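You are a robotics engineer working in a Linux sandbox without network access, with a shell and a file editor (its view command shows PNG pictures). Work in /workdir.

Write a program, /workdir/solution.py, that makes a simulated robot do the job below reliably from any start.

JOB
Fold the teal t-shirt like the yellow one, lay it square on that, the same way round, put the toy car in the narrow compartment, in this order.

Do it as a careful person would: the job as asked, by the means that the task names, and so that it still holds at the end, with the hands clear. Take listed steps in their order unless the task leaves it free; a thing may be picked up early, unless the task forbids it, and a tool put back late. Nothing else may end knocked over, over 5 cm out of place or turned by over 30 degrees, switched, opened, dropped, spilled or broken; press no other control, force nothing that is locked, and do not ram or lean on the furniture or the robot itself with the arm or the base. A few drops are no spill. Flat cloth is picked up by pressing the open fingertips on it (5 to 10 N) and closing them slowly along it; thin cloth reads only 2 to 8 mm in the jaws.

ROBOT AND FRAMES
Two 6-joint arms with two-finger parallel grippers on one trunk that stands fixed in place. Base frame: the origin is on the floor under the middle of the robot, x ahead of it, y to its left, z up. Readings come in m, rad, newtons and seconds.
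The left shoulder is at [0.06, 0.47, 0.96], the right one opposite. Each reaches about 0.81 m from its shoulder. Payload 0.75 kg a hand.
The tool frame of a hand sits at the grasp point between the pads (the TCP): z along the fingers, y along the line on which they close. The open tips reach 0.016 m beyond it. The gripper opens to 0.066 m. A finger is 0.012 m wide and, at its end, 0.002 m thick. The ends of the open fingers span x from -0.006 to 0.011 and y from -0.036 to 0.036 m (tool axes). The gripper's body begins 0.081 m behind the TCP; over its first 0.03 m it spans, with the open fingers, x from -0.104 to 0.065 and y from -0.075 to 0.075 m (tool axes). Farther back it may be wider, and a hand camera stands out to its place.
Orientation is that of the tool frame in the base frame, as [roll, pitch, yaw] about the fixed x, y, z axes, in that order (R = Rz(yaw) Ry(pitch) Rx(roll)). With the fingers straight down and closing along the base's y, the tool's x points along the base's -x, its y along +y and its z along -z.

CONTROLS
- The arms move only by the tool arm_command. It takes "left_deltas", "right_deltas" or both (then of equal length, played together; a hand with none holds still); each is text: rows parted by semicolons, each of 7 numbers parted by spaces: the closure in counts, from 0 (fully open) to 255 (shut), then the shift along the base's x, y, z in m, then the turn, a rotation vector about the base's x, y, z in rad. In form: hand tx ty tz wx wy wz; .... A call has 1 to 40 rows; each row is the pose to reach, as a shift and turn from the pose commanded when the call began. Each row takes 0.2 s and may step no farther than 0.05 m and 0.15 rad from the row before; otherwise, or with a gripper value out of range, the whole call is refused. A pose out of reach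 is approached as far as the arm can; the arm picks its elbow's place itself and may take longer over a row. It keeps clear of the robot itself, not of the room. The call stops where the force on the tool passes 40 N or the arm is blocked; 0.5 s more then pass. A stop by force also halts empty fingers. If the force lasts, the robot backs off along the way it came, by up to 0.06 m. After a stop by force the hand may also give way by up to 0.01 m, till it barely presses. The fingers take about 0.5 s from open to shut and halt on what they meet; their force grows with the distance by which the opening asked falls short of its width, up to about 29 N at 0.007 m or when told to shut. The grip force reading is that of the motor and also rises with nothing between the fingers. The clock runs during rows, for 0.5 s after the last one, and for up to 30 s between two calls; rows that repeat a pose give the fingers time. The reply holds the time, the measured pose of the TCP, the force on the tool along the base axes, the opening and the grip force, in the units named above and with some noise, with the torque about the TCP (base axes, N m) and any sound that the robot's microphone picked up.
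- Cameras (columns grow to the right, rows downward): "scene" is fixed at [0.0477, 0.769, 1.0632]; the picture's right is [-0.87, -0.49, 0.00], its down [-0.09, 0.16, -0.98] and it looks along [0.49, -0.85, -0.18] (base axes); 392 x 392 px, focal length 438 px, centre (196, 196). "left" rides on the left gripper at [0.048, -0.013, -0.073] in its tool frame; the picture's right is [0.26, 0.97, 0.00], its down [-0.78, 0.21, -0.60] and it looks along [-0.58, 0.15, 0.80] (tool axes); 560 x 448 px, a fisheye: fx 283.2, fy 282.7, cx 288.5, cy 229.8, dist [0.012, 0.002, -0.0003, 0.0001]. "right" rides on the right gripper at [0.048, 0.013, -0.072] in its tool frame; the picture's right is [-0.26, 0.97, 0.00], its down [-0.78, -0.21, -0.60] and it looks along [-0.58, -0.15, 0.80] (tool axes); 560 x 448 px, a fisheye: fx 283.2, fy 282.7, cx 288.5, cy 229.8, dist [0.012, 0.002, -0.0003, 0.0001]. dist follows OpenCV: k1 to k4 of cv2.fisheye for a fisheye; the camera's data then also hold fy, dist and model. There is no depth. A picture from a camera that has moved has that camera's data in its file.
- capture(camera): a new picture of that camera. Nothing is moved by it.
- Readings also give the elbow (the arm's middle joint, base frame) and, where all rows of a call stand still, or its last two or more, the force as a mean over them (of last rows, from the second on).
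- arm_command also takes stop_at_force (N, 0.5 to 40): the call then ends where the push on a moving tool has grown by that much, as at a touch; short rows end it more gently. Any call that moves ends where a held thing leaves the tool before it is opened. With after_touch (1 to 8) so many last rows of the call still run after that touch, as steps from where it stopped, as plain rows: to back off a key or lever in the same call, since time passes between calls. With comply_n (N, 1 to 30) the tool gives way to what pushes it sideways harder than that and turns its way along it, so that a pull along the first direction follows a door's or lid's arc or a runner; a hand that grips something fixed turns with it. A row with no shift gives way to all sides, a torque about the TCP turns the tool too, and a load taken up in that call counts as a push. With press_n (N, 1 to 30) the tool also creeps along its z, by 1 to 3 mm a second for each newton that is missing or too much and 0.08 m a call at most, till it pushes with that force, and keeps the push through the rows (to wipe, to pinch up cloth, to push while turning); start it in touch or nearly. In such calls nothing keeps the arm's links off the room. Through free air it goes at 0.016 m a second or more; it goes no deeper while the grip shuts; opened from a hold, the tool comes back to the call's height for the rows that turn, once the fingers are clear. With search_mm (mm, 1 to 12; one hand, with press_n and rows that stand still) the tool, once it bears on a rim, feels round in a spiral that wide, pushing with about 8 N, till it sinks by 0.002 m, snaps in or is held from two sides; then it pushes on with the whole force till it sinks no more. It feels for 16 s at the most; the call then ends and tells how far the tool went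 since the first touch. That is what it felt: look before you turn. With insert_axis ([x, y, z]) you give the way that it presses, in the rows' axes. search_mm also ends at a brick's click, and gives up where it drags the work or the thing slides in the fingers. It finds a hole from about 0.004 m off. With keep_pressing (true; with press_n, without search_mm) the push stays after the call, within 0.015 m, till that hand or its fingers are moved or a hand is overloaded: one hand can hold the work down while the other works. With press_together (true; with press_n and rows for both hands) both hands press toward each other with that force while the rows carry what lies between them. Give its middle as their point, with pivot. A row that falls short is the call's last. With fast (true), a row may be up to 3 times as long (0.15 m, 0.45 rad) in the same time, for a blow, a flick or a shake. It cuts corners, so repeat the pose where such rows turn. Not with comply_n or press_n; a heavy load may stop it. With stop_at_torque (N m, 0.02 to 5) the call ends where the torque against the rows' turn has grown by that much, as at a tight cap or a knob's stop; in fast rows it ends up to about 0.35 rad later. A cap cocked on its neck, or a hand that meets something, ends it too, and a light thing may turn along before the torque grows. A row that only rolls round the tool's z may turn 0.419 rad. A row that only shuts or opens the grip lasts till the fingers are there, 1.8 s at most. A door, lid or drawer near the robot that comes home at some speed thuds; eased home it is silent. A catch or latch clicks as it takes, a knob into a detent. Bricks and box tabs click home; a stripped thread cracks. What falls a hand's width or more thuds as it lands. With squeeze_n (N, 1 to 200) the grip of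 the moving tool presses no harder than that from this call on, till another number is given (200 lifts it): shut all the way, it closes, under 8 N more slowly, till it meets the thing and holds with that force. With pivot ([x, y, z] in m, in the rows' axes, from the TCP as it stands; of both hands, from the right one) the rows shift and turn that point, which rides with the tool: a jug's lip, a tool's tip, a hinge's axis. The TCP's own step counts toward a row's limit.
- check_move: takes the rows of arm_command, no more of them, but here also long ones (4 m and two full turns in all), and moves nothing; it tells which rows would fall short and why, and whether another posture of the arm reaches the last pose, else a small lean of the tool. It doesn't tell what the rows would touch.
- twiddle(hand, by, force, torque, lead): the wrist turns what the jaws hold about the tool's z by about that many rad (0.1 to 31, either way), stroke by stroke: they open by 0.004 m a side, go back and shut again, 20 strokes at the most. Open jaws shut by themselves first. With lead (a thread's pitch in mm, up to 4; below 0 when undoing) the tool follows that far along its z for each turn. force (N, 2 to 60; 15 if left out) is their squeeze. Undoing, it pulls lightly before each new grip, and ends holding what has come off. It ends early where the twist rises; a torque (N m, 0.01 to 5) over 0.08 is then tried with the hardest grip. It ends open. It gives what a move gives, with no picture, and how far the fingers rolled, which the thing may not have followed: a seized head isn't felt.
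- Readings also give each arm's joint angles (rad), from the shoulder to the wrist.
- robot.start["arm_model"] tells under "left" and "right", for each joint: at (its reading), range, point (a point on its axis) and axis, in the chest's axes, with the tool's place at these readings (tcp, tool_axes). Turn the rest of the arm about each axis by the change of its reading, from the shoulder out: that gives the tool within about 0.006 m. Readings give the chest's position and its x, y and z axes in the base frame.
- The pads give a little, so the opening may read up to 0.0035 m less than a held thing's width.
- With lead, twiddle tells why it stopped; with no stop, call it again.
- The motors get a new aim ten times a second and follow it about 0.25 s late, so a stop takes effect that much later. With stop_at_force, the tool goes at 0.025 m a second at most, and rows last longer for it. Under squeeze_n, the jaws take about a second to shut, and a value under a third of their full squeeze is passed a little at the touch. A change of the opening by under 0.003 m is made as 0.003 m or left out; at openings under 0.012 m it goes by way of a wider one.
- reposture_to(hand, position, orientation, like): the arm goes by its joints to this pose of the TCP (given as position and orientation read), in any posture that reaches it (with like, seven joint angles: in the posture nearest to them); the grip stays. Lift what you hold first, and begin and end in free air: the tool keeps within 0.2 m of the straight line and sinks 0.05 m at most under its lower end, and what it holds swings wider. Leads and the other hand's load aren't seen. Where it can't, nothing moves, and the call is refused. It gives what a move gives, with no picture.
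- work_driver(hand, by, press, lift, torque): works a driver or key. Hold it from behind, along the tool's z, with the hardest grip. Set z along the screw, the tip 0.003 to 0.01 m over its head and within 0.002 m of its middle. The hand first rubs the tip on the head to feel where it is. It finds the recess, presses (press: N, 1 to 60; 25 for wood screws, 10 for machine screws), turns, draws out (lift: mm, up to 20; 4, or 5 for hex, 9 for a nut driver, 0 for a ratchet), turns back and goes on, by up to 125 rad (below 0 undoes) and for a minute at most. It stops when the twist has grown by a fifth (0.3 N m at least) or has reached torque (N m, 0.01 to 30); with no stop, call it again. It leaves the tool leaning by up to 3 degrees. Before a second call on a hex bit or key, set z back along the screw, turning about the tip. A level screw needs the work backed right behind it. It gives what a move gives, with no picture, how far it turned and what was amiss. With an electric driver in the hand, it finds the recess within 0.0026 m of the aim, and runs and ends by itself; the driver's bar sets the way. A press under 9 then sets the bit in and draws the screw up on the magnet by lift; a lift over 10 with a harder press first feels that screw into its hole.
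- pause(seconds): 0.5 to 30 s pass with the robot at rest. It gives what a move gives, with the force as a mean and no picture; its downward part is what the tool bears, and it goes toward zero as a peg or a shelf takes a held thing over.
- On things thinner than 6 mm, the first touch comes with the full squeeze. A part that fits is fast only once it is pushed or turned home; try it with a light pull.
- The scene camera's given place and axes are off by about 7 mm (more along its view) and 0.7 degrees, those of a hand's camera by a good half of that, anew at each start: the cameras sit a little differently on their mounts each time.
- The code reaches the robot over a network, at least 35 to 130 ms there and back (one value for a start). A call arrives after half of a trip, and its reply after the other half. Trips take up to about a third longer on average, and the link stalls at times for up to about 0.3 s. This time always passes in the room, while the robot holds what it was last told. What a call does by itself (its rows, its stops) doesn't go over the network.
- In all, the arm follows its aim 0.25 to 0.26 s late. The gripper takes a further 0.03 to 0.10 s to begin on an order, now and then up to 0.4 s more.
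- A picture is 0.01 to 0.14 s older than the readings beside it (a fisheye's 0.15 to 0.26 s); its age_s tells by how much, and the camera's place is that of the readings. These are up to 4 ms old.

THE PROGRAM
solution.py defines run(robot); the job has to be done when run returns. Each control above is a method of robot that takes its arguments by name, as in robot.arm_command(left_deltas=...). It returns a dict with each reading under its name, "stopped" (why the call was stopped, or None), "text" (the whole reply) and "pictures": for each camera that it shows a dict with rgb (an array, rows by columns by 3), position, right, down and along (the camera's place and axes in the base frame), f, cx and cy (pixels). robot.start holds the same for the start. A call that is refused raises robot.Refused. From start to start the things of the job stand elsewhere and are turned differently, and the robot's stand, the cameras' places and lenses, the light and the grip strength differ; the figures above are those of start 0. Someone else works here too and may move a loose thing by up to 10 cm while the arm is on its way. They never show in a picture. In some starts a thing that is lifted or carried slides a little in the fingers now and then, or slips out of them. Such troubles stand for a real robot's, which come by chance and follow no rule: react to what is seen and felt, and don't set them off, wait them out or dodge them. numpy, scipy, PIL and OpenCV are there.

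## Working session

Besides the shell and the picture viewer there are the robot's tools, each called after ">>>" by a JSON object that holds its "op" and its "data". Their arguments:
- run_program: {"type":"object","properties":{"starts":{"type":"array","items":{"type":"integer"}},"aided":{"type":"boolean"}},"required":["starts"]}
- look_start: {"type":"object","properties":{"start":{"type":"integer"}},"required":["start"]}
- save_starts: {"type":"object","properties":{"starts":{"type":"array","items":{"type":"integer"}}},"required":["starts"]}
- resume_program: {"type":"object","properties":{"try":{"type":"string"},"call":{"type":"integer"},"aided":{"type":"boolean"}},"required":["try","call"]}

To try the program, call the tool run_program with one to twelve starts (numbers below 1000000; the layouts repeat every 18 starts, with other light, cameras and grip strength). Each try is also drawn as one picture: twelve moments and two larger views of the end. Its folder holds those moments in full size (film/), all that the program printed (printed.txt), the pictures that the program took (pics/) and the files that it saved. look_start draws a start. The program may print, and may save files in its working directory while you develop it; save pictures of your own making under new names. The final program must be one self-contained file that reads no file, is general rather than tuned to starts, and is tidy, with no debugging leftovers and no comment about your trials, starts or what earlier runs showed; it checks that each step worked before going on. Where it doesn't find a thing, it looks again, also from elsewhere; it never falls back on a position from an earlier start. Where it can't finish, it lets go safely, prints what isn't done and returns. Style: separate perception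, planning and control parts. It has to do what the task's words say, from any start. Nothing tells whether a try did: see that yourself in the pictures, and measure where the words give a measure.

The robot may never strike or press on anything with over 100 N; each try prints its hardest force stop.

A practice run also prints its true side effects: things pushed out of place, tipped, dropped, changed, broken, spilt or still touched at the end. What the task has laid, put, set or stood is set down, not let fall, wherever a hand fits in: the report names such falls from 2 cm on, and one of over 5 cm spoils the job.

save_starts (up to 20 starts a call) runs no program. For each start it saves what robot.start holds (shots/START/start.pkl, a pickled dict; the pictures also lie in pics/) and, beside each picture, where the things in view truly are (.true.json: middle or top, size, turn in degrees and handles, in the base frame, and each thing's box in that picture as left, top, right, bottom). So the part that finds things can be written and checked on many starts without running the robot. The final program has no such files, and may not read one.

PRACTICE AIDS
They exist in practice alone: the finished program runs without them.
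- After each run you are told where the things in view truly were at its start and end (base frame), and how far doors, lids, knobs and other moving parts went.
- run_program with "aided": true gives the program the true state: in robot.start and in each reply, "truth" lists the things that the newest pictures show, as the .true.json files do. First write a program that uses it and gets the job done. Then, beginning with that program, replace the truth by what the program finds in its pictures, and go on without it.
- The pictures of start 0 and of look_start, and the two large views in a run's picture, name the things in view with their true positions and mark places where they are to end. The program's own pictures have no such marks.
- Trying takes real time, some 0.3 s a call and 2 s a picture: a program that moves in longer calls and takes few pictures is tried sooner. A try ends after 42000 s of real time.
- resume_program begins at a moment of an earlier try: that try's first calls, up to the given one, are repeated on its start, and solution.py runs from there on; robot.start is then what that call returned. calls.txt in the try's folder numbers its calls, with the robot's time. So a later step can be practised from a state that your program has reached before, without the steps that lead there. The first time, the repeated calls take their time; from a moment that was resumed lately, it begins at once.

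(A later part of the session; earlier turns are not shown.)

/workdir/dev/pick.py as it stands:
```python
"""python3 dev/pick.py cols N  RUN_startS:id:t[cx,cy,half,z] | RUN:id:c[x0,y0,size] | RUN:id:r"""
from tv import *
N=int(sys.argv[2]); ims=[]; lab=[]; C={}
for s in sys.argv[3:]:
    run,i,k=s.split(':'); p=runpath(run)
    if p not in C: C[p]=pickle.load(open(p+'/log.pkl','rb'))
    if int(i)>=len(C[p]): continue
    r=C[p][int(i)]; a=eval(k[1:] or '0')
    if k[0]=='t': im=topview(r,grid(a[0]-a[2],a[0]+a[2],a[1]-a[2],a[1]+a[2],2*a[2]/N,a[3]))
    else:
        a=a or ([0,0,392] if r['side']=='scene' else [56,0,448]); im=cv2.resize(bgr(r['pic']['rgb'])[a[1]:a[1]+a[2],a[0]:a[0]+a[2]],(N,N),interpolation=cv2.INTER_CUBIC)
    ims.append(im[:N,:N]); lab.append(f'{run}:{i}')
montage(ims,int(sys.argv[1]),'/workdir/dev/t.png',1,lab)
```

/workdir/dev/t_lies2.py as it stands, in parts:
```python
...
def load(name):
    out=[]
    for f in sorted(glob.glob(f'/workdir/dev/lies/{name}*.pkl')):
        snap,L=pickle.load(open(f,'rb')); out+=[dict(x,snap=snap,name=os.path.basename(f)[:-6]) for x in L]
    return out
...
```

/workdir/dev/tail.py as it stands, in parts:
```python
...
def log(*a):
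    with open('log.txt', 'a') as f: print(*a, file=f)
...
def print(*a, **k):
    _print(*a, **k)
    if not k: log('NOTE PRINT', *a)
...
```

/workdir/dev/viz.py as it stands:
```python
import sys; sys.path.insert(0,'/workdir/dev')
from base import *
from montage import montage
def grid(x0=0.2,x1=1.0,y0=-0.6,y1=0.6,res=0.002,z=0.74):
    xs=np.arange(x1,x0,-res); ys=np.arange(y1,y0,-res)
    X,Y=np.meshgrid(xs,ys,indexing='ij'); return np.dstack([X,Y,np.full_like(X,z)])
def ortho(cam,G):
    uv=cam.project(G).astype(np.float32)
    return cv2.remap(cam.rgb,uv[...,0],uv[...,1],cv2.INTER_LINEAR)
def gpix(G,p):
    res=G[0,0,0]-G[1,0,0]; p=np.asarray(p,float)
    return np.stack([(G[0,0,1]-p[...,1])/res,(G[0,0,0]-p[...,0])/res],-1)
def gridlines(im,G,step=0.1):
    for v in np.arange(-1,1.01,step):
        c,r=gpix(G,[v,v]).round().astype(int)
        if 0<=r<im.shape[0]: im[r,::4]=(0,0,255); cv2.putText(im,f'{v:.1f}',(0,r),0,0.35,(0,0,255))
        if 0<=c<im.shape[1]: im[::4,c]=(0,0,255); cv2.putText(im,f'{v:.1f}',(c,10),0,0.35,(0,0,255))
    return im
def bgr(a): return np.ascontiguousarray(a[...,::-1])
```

```bash
cd /workdir/dev; R=060_start106; python3 pick.py 4 400 "$R:52:t[0.42,-0.21,0.16,0.807]" "$R:54:t[0.42,-0.21,0.16,0.807]" $R:56:r $R:62:r $R:64:r $R:66:r $R:69:r $R:70:r $R:71:r $R:74:r $R:75:r $R:77:r; grep -n "shot \(6[6-9]\|7[0-9]\) " ../runs/$R/log.txt | cut -c1-24 | tr '\n' ' '; python3 - <<'E'
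import pickle
S=pickle.load(open('/workdir/runs/060_start106/log.pkl','rb'))
for n in range(59,80): print(n,[(t['name'][:8],t['centre'],t.get('yaw'),t.get('tilt')) for t in S[n]['truth'] if t['name'] in('toy car','pink gift box')])
E
```

```text
377:  shot 66 left [[0.4 380:  shot 67 left [[0.4 383:  shot 68 left [[0.4 388:  shot 69 right [[0. 399:  shot 70 right [[0. 403:  shot 71 right [[0. 432:  shot 72 left [[0.4 435:  shot 73 left [[0.4 439:  shot 74 right [[0. 443:  shot 75 right [[0. 464:  shot 76 right [[0. 468:  shot 77 right [[0. 470:  shot 78 right [[0. 485:  shot 79 left [[0.4 59 [('toy car', [0.301, 0.068, 0.759], 91.0, 0), ('pink gif', [0.405, -0.229, 0.774], -74.0, 0)]
60 [('toy car', [0.301, 0.068, 0.759], 91.0, 0), ('pink gif', [0.405, -0.229, 0.774], -74.0, 0)]
61 [('toy car', [0.301, 0.068, 0.759], 91.0, 0), ('pink gif', [0.405, -0.229, 0.774], -74.0, 0)]
62 [('toy car', [0.301, 0.068, 0.759], 91.0, 0), ('pink gif', [0.405, -0.229, 0.774], -74.0, 0)]
63 [('toy car', [0.301, 0.068, 0.759], 91.0, 0), ('pink gif', [0.405, -0.229, 0.774], -74.0, 0)]
64 [('toy car', [0.301, 0.068, 0.759], 91.0, 0), ('pink gif', [0.405, -0.229, 0.774], -74.0, 0)]
65 [('toy car', [0.301, 0.068, 0.759], 91.0, 0), ('pink gif', [0.405, -0.229, 0.774], -74.0, 0)]
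66 [('toy car', [0.252, -0.024, 0.759], 117.0, 0), ('pink gif', [0.405, -0.229, 0.774], -74.0, 0)]
67 [('toy car', [0.252, -0.024, 0.759], 117.0, 0), ('pink gif', [0.405, -0.229, 0.774], -74.0, 0)]
68 [('toy car', [0.252, -0.024, 0.759], 117.0, 0), ('pink gif', [0.405, -0.229, 0.774], -74.0, 0)]
69 [('toy car', [0.252, -0.024, 0.759], 117.0, 0), ('pink gif', [0.405, -0.229, 0.774], -74.0, 0)]
70 [('toy car', [0.309, -0.118, 0.759], 6.0, 0), ('pink gif', [0.405, -0.231, 0.774], -73.0, 0)]
71 [('toy car', [0.309, -0.118, 0.759], 6.0, 0), ('pink gif', [0.405, -0.231, 0.774], -73.0, 0)]
72 [('toy car', [0.309, -0.115, 0.759], 12.0, 0), ('pink gif', [0.408, -0.222, 0.774], -74.0, 0)]
73 [('toy car', [0.309, -0.115, 0.759], 12.0, 0), ('pink gif', [0.408, -0.222, 0.774], -74.0, 0)]
74 [('toy car', [0.309, -0.115, 0.759], 12.0, 0), ('pink gif', [0.408, -0.222, 0.774], -74.0, 0)]
75 [('toy car', [0.309, -0.115, 0.759], 12.0, 0), ('pink gif', [0.408, -0.222, 0.774], -74.0, 0)]
76 [('toy car', [0.278, -0.124, 0.759], 0.0, 0), ('pink gif', [0.344, -0.252, 0.774], -90.0, 0)]
77 [('toy car', [0.278, -0.124, 0.759], 0.0, 0), ('pink gif', [0.344, -0.252, 0.774], -90.0, 0)]
78 [('toy car', [0.278, -0.124, 0.759], 0.0, 0), ('pink gif', [0.344, -0.252, 0.774], -90.0, 0)]
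79 [('toy car', [0.278, -0.124, 0.759], 0.0, 0), ('pink gif', [0.344, -0.252, 0.774], -90.0, 0)]
```

View /workdir/dev/t.png

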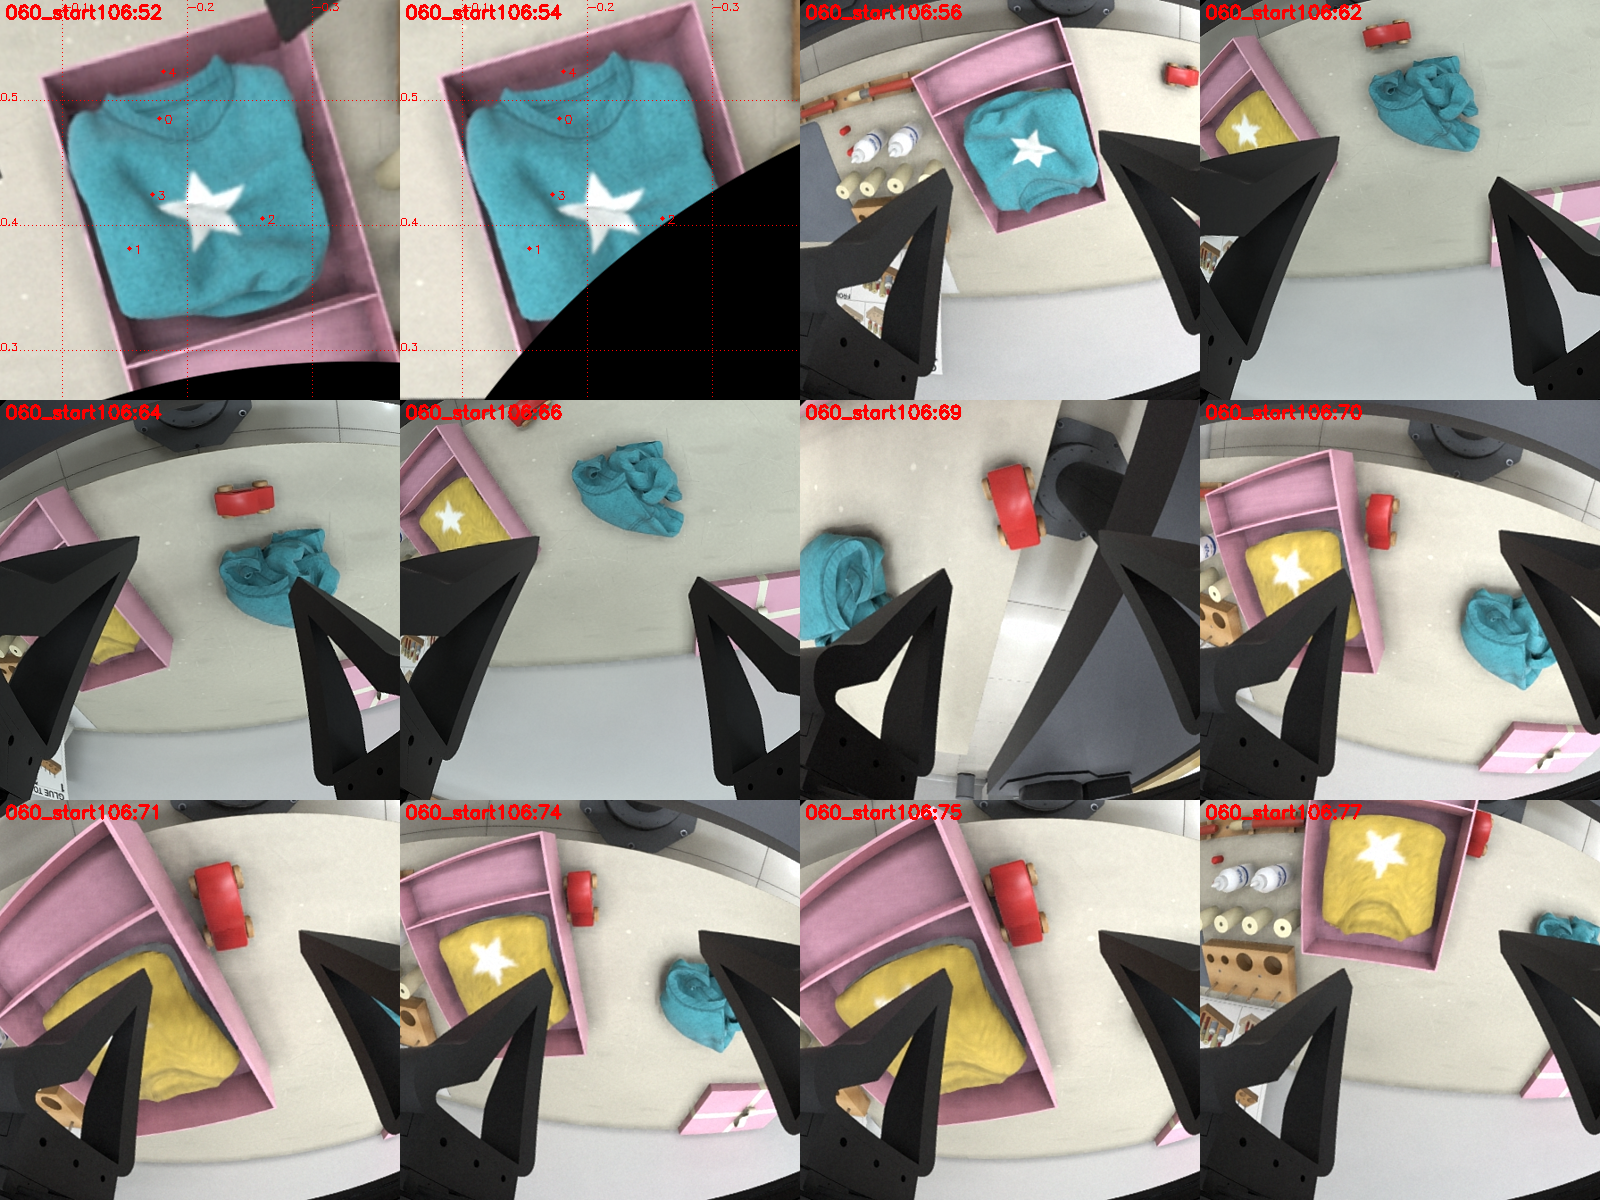

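```bash
cd /workdir/runs; grep -c "force on the tool passed" 0[3-6]*/log.txt | grep -v ":0"; grep -h "NOTE STOP" 05[3-9]*/log.txt 060*/log.txt | sed 's/NOTE STOP [0-9.]* //; s/[0-9.]\+/N/g' | cut -c1-140 | sort | uniq -c | sort -rn | head -20; grep -A1 "NOTE STOP" 060*/log.txt | grep -v start106 | cut -c1-230 | head -50
```

```text
031_start0/log.txt:1
041_start0/log.txt:2
049_start16/log.txt:2
051_start10/log.txt:7
052_start23/log.txt:1
052_start6/log.txt:1
053_start51/log.txt:1
059_start92/log.txt:3
059_start94/log.txt:1
060_start106/log.txt:4
     93 right hand out of reach, approached as far as the arm can: row N (row N: the arm would meet the robot's body; short by N m and N rad)
     37 right hand out of reach, approached as far as the arm can: row N (row N: joint N at its end (N is at the shoulder); short by N m and N rad)
     36 right hand out of reach, approached as far as the arm can: row N (row N: joint N, N at its end (N is at the shoulder); short by N m and N ra
     10 right hand out of reach, approached as far as the arm can: row N (row N: the arm can't take that pose from this posture; short by N m and N 
      5 stopped in row N (left hand): the held thing left the tool; the commanded pose is now the measured one
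      4 stopped in row N (right hand): the force on the tool passed its limit at N N (the readings are from after the stop); the commanded pose is n
      4 stopped in row N (left hand): the force on the tool passed its limit at N N (the readings are from after the stop) (hand on the other arm); 
      3 left hand out of reach, approached as far as the arm can: row N (row N: the arm would meet the other arm; short by N m and N rad)
      2 stopped in row N (right hand): the held thing left the tool; the commanded pose is now the measured one
      1 stopped in row N (left hand): the force on the tool passed its limit at N N (the readings are from after the stop); the commanded pose is no
060_start105/log.txt:NOTE STOP 283.1 stopped in row 34 (right hand): the held thing left the tool; the commanded pose is now the measured one
060_start105/log.txt-  #168 t=283.1 (1485s) move left tip=[0.3457 0.3727 0.8227] e=[0. 0. 0.] eR=[0. 0. 0.] w=0.0014 m=0.18 F=[3.9, -0.6, 0.7]
--
--
--
--
--
--
--
--
--
--
--
--
--
--
--
--
--
--
--
--
--
--
--
--
--
--
--
--
--
--
--
--
--
--
--
```

```bash
cd /workdir/dev; python3 t_pair.py 060_ 6 265 0 18; for s in 104 108 110; do grep "NOTE" ../runs/060_start$s/log.txt | grep "STEP\|packet_fault\|PRINT\|SCOOP\|folded_edge" | cut -c6-130 | sed 's/after call.*real=/ /' | tr '\n' ';' | fold -w 220; echo; echo; done; grep -B1 -A3 "SHUT" ../runs/060_start108/log.txt | tail -32 | grep NOTE | cut -c1-150
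```

```text
STEP survey  2;STEP spread  127;STEP fold_side  600;folded_edge [84 85 85 84 81 82 85 86 86 86 85 83 83 83 81 80];PRINT Trouble in fold_side: a hand was opened for practice;STEP fold_side  767;folded_edge [82 83 85 84 84
 86 88 88 89 87 86 85 84 83 82 81];STEP fold_across  1002;STEP fold_across  1112;SCOOP {'left': (0.0046, [0.342, 0.208, 0.745]), 'right': (0.0077, [0.319, 0.104, 0.745])};STEP lay_on_pile  1285;packet_fault None size=[0.
186 0.189] star=[-0.032  0.005] out=0.003 creases=0;STEP lay_on_pile  1331;packet_fault None size=[0.182 0.188] star=[-0.034  0.004] out=0.003 creases=0;SCOOP {'left': (0.009, [0.493, 0.18, 0.747]), 'right': (0.0061, [0.
477, 0.081, 0.748])};STEP check_pile  1628;packet_fault None size=[0.175 0.181] star=[-0.031  0.004] out=0.003 creases=0;PRINT The shirt is folded anew: it does not lie square on the yellow one;STEP spread  1640;STEP fet
ch  1645;STEP spread  1870;PRINT Trouble in spread: the shirt has not come to lie open;STEP spread  2404;PRINT Trouble in spread: the shirt has not come to lie open;STEP spread  2740;STEP fold_side  3312;folded_edge [102
 104 104 104 102 100  97  97  95  91  87  85  81  77  75  71];STEP fold_across  3616;STEP fold_across  3696;SCOOP {'left': (0.0044, [0.342, 0.208, 0.744]), 'right': (0.0046, [0.317, 0.115, 0.747])};STEP lay_on_pile  3910
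;packet_fault None size=[0.19  0.181] star=[-0.018 -0.003] out=0.008 creases=12;STEP lay_on_pile  3942;packet_fault None size=[0.189 0.181] star=[-0.021 -0.003] out=0.007 creases=45;SCOOP {'left': (0.0068, [0.495, 0.183,
 0.745]), 'right': (0.0082, [0.483, 0.078, 0.751])};STEP check_pile  4268;packet_fault None size=[0.181 0.184] star=[-0.018 -0.001] out=0.006 creases=0;STEP stow_car  4282;STEP stow_car  4367;STEP tidy_up  4375;PRINT und
one [];

STEP survey  2;STEP spread  129;STEP fold_side  613;folded_edge [73 77 80 81 82 83 81 80 80 80 80 80 80 79 80 81];STEP fold_across  791;STEP fold_across  892;SCOOP {'left': (0.0048, [0.428, 0.215, 0.746]), 'right': (0.00
42, [0.408, 0.111, 0.75])};STEP lay_on_pile  1108;packet_fault None size=[0.196 0.188] star=[-0.021 -0.001] out=0.002 creases=25;STEP lay_on_pile  1158;packet_fault None size=[0.197 0.188] star=[-0.022  0.   ] out=0.002 
creases=27;SCOOP {'left': (0.0081, [0.501, 0.173, 0.75]), 'right': (0.009, [0.5, 0.067, 0.748])};PRINT Trouble in lay_on_pile: a hand was opened for practice;STEP lay_on_pile  1575;packet_fault show failed too many indic
es for array: array is 0-dimensional, but 1 were indexed;PRINT The shirt is folded anew: its front is not on top;STEP spread  1581;PRINT Trouble in spread: the shirt does not fall open;STEP spread  2034;PRINT Trouble in 
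spread: the shirt does not fall open;STEP spread  2343;PRINT Trouble in spread: the shirt has not come to lie open;STEP spread  2808;STEP fold_side  3692;STEP spread  3701;PRINT Trouble in spread: the shirt has not come 
to lie open;STEP spread  4165;STEP fold_side  4810;folded_edge [71 73 75 74 74 74 72 72 74 73 74 75 75 73 73 72];STEP fold_across  5022;STEP fold_across  5177;SCOOP {'left': (0.0051, [0.43, 0.203, 0.747]), 'right': (0.00
78, [0.412, 0.103, 0.746])};STEP lay_on_pile  5402;packet_fault None size=[0.194 0.182] star=[-0.027 -0.005] out=0.003 creases=5;STEP lay_on_pile  5435;packet_fault None size=[0.194 0.182] star=[-0.025 -0.005] out=0.003 
creases=21;SCOOP {'left': (0.0093, [0.5, 0.177, 0.748]), 'right': (0.0054, [0.496, 0.072, 0.751])};STEP check_pile  5791;packet_fault None size=[0.184 0.183] star=[-0.025 -0.004] out=0.001 creases=0;STEP stow_car  5804;P
RINT Trouble in stow_car: the thing was not caught by its body;STEP stow_car  5869;STEP stow_car  5893;STEP tidy_up  5901;PRINT undone [];

STEP survey  2;STEP spread  127;PRINT Trouble in spread: a hand was opened for practice;STEP spread  461;PRINT Trouble in spread: the shirt has not come to lie open;STEP spread  989;PRINT Trouble in spread: the hands do 
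not hold the ends of one side;STEP spread  1425;PRINT Trouble in spread: the shirt has not come to lie open;STEP spread  1757;PRINT Trouble in spread: the shirt has not come to lie open;STEP spread  2169;PRINT Trouble in
 spread: the shirt has not come to lie open;STEP spread  2532;STEP fold_side  3255;STEP spread  3273;PRINT Trouble in spread: the shirt has not come to lie open;STEP spread  3794;PRINT Trouble in spread: the shirt has no
t come to lie open;STEP spread  4376;PRINT Trouble in spread: the shirt has not come to lie open;STEP spread  4863;PRINT Trouble in spread: the shirt has not come to lie open;STEP spread  5339;PRINT Trouble in spread: th
e shirt has not come to lie open;STEP spread  5855;PRINT halted;

NOTE SHUT {'right': (0.0027, [0.567, -0.321, 0.782])}
NOTE SHUT {'right': (0.0027, [0.254, -0.259, 0.787])}
NOTE SHUT {'right': (0.0, [0.367, -0.428, 0.758])}
NOTE SHUT {'right': (0.0, [0.369, -0.427, 0.763])}
NOTE SHUT {'right': (0.0, [0.369, -0.429, 0.768])}
NOTE PRINT Trouble in stow_car: the thing was not caught by its body
NOTE SHUT {'right': (0.027, [0.423, -0.448, 0.759])}
```

View /workdir/dev/t.png

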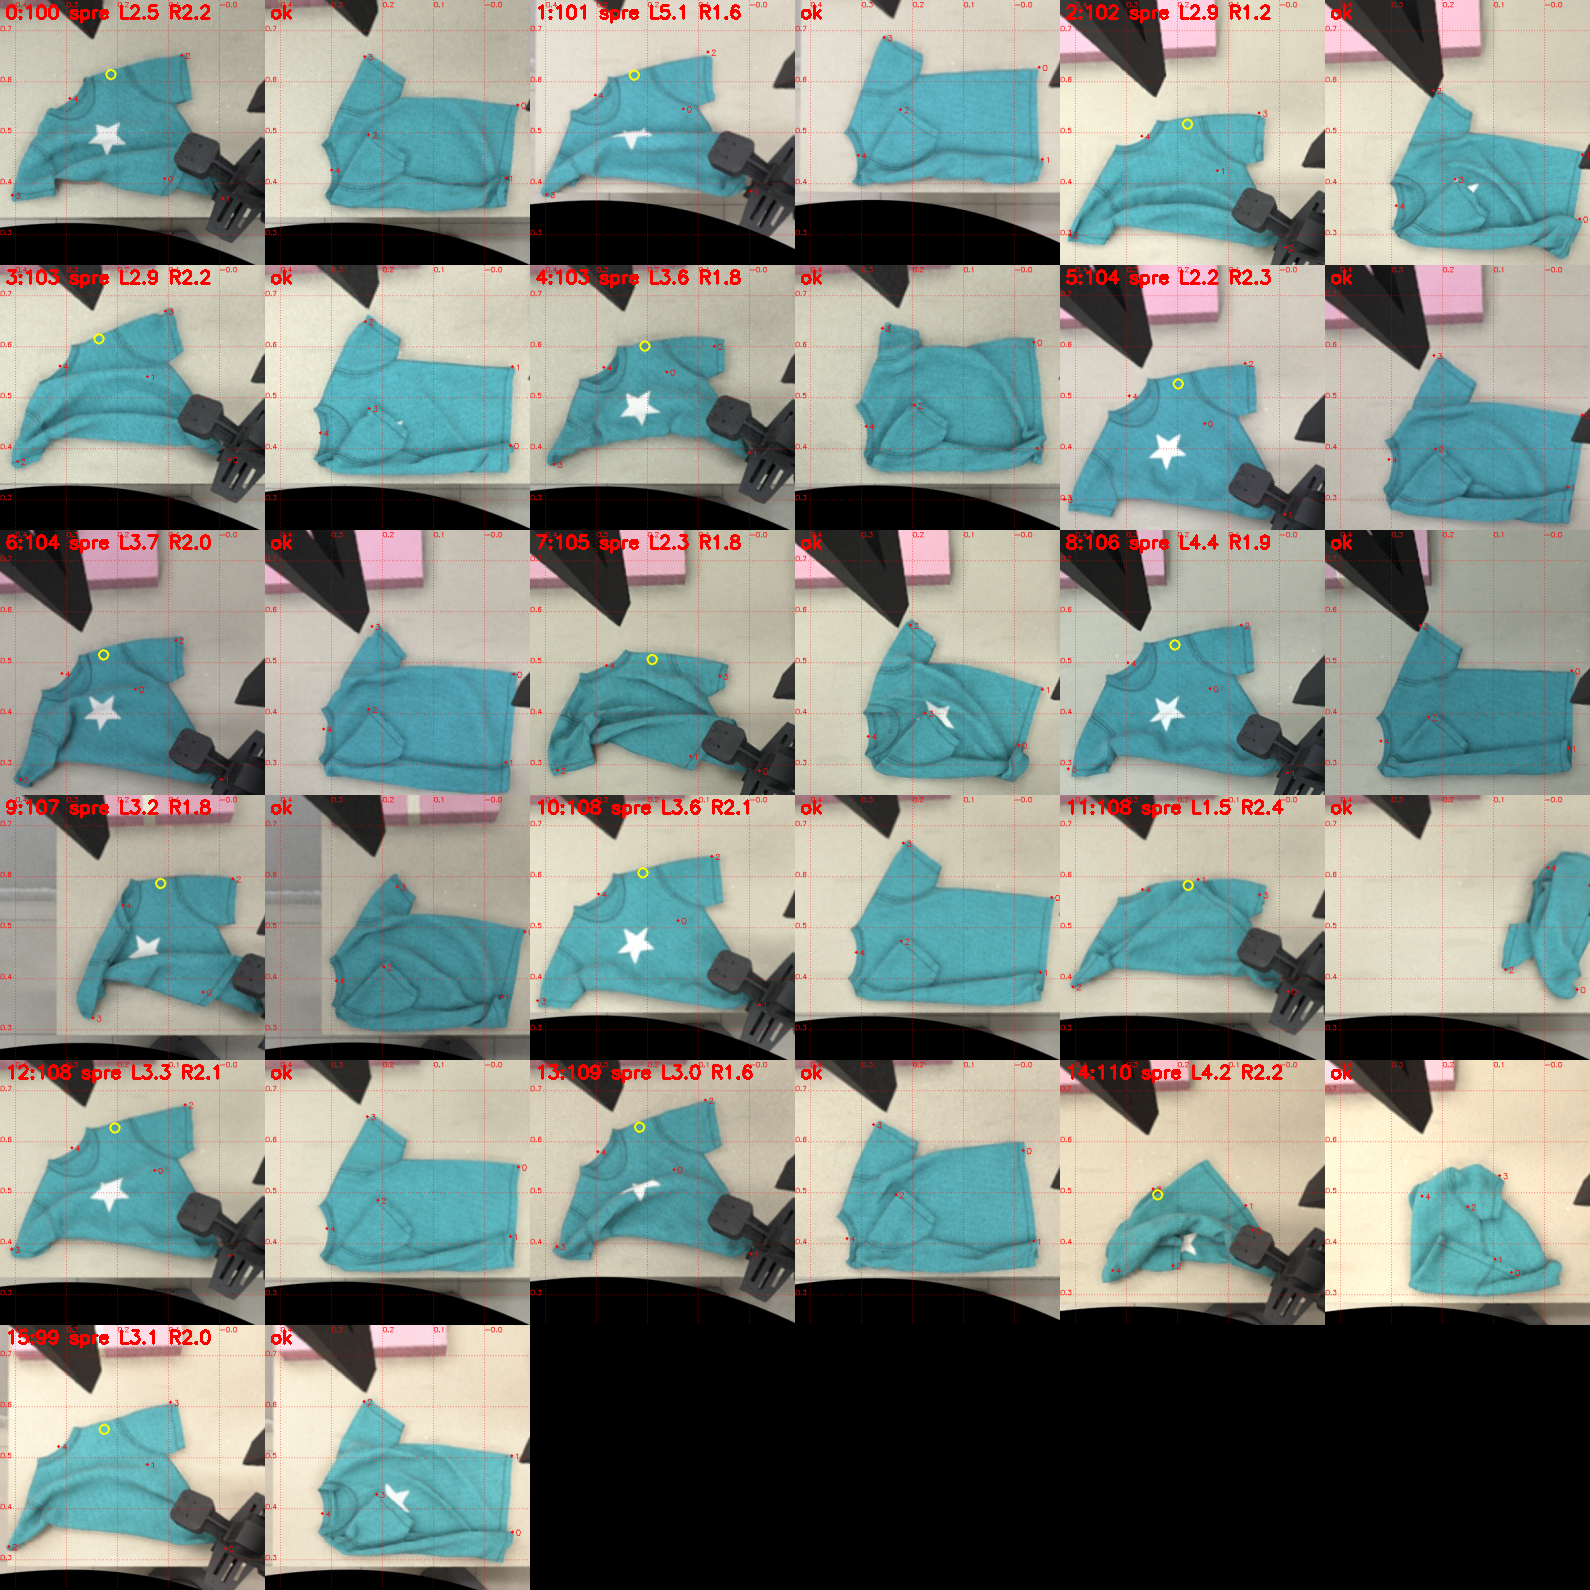

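```bash
cd /workdir/dev; python3 t_lies2.py 6 265 060_ 87,88,89,90,91,93,94,95,18,22,77,84,99,5,9,19,34,2,69,70,71,72,17,30
```

```text
(no output)
```

View /workdir/dev/t.png

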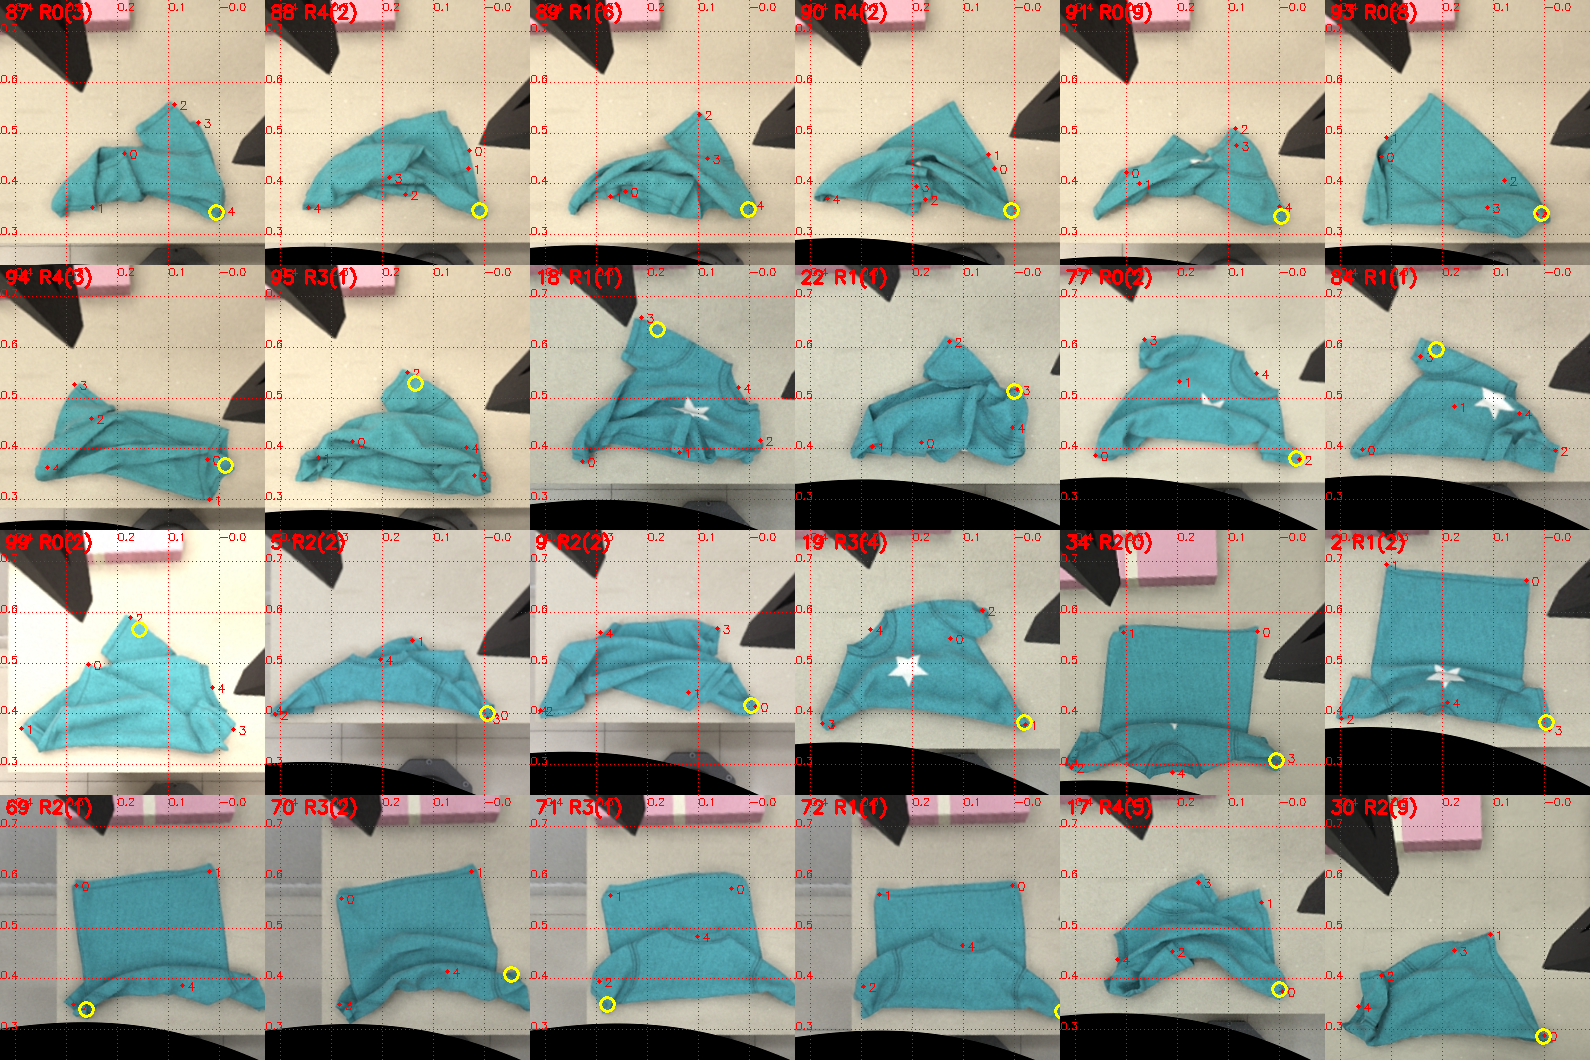

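```bash
cd /workdir/runs; for r in 052_start23 052_start6 053_start51 051_start10; do grep -m1 -B1 -A2 "force on the tool passed" $r/log.txt | cut -c1-190; echo; done; grep -B2 -A1 "NOTE STOP" 055*/log.txt 059*/log.txt | grep -v "start58\|start92\|start94\|start91" | grep -A1 "out of reach" | cut -c1-200 | head -40
```

```text
  #130 t=217.7 (1812s) scoop right tip=[0.3435 0.0769 0.7781] e=[-2.6 -2.5 -6.4] eR=[-0.6  0.5 -0.1] w=0.0448 m=0.26 F=[-5.6, -8.9, 6.1]
NOTE STOP 219.4 stopped in row 3 (left hand): the force on the tool passed its limit at 40 N (the readings are from after the stop); the commanded pose is now the measured one
  #131 t=219.4 (1826s) move left tip=[0.3706 0.2212 0.7577] e=[0. 0. 0.] eR=[0. 0. 0.] w=0.0448 m=0.65 F=[3.4, 0.2, 4.0]
  #131 t=219.4 (1826s) move right tip=[0.347  0.0843 0.7556] e=[0. 0. 0.] eR=[0. 0. 0.] w=0.0446 m=0.22 F=[-1.9, -5.0, 4.5]

  #101 t=185.0 (1830s) scoop right tip=[0.3211 0.0927 0.7814] e=[-2.3 -1.5 -3.1] eR=[-0.6 -0.   0. ] w=0.0445 m=0.23 F=[-0.6, -3.0, 4.4]
NOTE STOP 186.7 stopped in row 3 (left hand): the force on the tool passed its limit at 40 N (the readings are from after the stop); the commanded pose is now the measured one
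  #102 t=186.7 (1833s) move left tip=[0.3455 0.2283 0.756 ] e=[0. 0. 0.] eR=[0. 0. 0.] w=0.0445 m=0.63 F=[0.6, -0.2, 3.7]
  #102 t=186.7 (1833s) move right tip=[0.3238 0.0999 0.7534] e=[0. 0. 0.] eR=[0. 0. 0.] w=0.0445 m=0.19 F=[2.6, 4.2, -1.1]

NOTE SHUT {'right': (0.0018, [0.41, 0.09, 1.136])}
NOTE STOP 317.9 stopped in row 14 (left hand): the force on the tool passed its limit at 40 N (the readings are from after the stop); the commanded pose is now the measured one
  #170 t=323.8 (3821s) move left tip=[0.2679 0.1874 0.7746] e=[-2.1  8.2 14.6] eR=[ 0.  -2.3  1.5] w=0.0052 m=0.17 F=[2.7, -2.6, 5.0]
  #170 t=323.8 (3821s) move right tip=[ 0.2751 -0.0097  0.7745] e=[ 5.1 -9.7 14.5] eR=[ 0.2 -1.1 -1. ] w=0.0018 m=0.18 F=[1.2, 3.1, 5.1]

NOTE find_car c=[ 0.381 -0.005] yaw=90 size=[0.074 0.041]
NOTE STOP 408.6 stopped in row 7 (right hand): the force on the tool passed its limit at 40 N (the readings are from after the stop) (hand on the other arm); the commanded pose
NOTE STOP 409.8 right hand out of reach, approached as far as the arm can: row 3 (row 3: the arm would meet the other arm; short by 0.023 m and 0.105 rad)
NOTE STOP 410.7 right hand out of reach, approached as far as the arm can: row 1 (row 1: the arm would meet the other arm; short by 0.029 m and 0.122 rad)

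059_start95/log.txt:NOTE STOP 279.0 right hand out of reach, approached as far as the arm can: row 1 (row 1: the arm can't take that pose from this posture; short by 0.003 m and 0.035 rad)
059_start95/log.txt-  #165 t=286.7 (1403s) move left tip=[0.5143 0.183  0.7685] e=[-1.7 -1.9 -1.5] eR=[ 0.1  0.3 -0.2] w=0.0043 m=0.45 F=[3.0, -0.5, 4.2]
--
059_start95/log.txt:NOTE STOP 287.9 right hand out of reach, approached as far as the arm can: row 3 (row 3: joint 6 at its end (1 is at the shoulder); short by 0.012 m and 0.0 rad)
059_start95/log.txt-  #167 t=288.9 (1430s) fold_across left tip=[0.504  0.1745 0.7727] e=[-3.1  1.4 -7.2] eR=[ 0.2  0.8 -0. ] w=0.04 m=0.45 F=[14.3, -3.9, -8.9]
```

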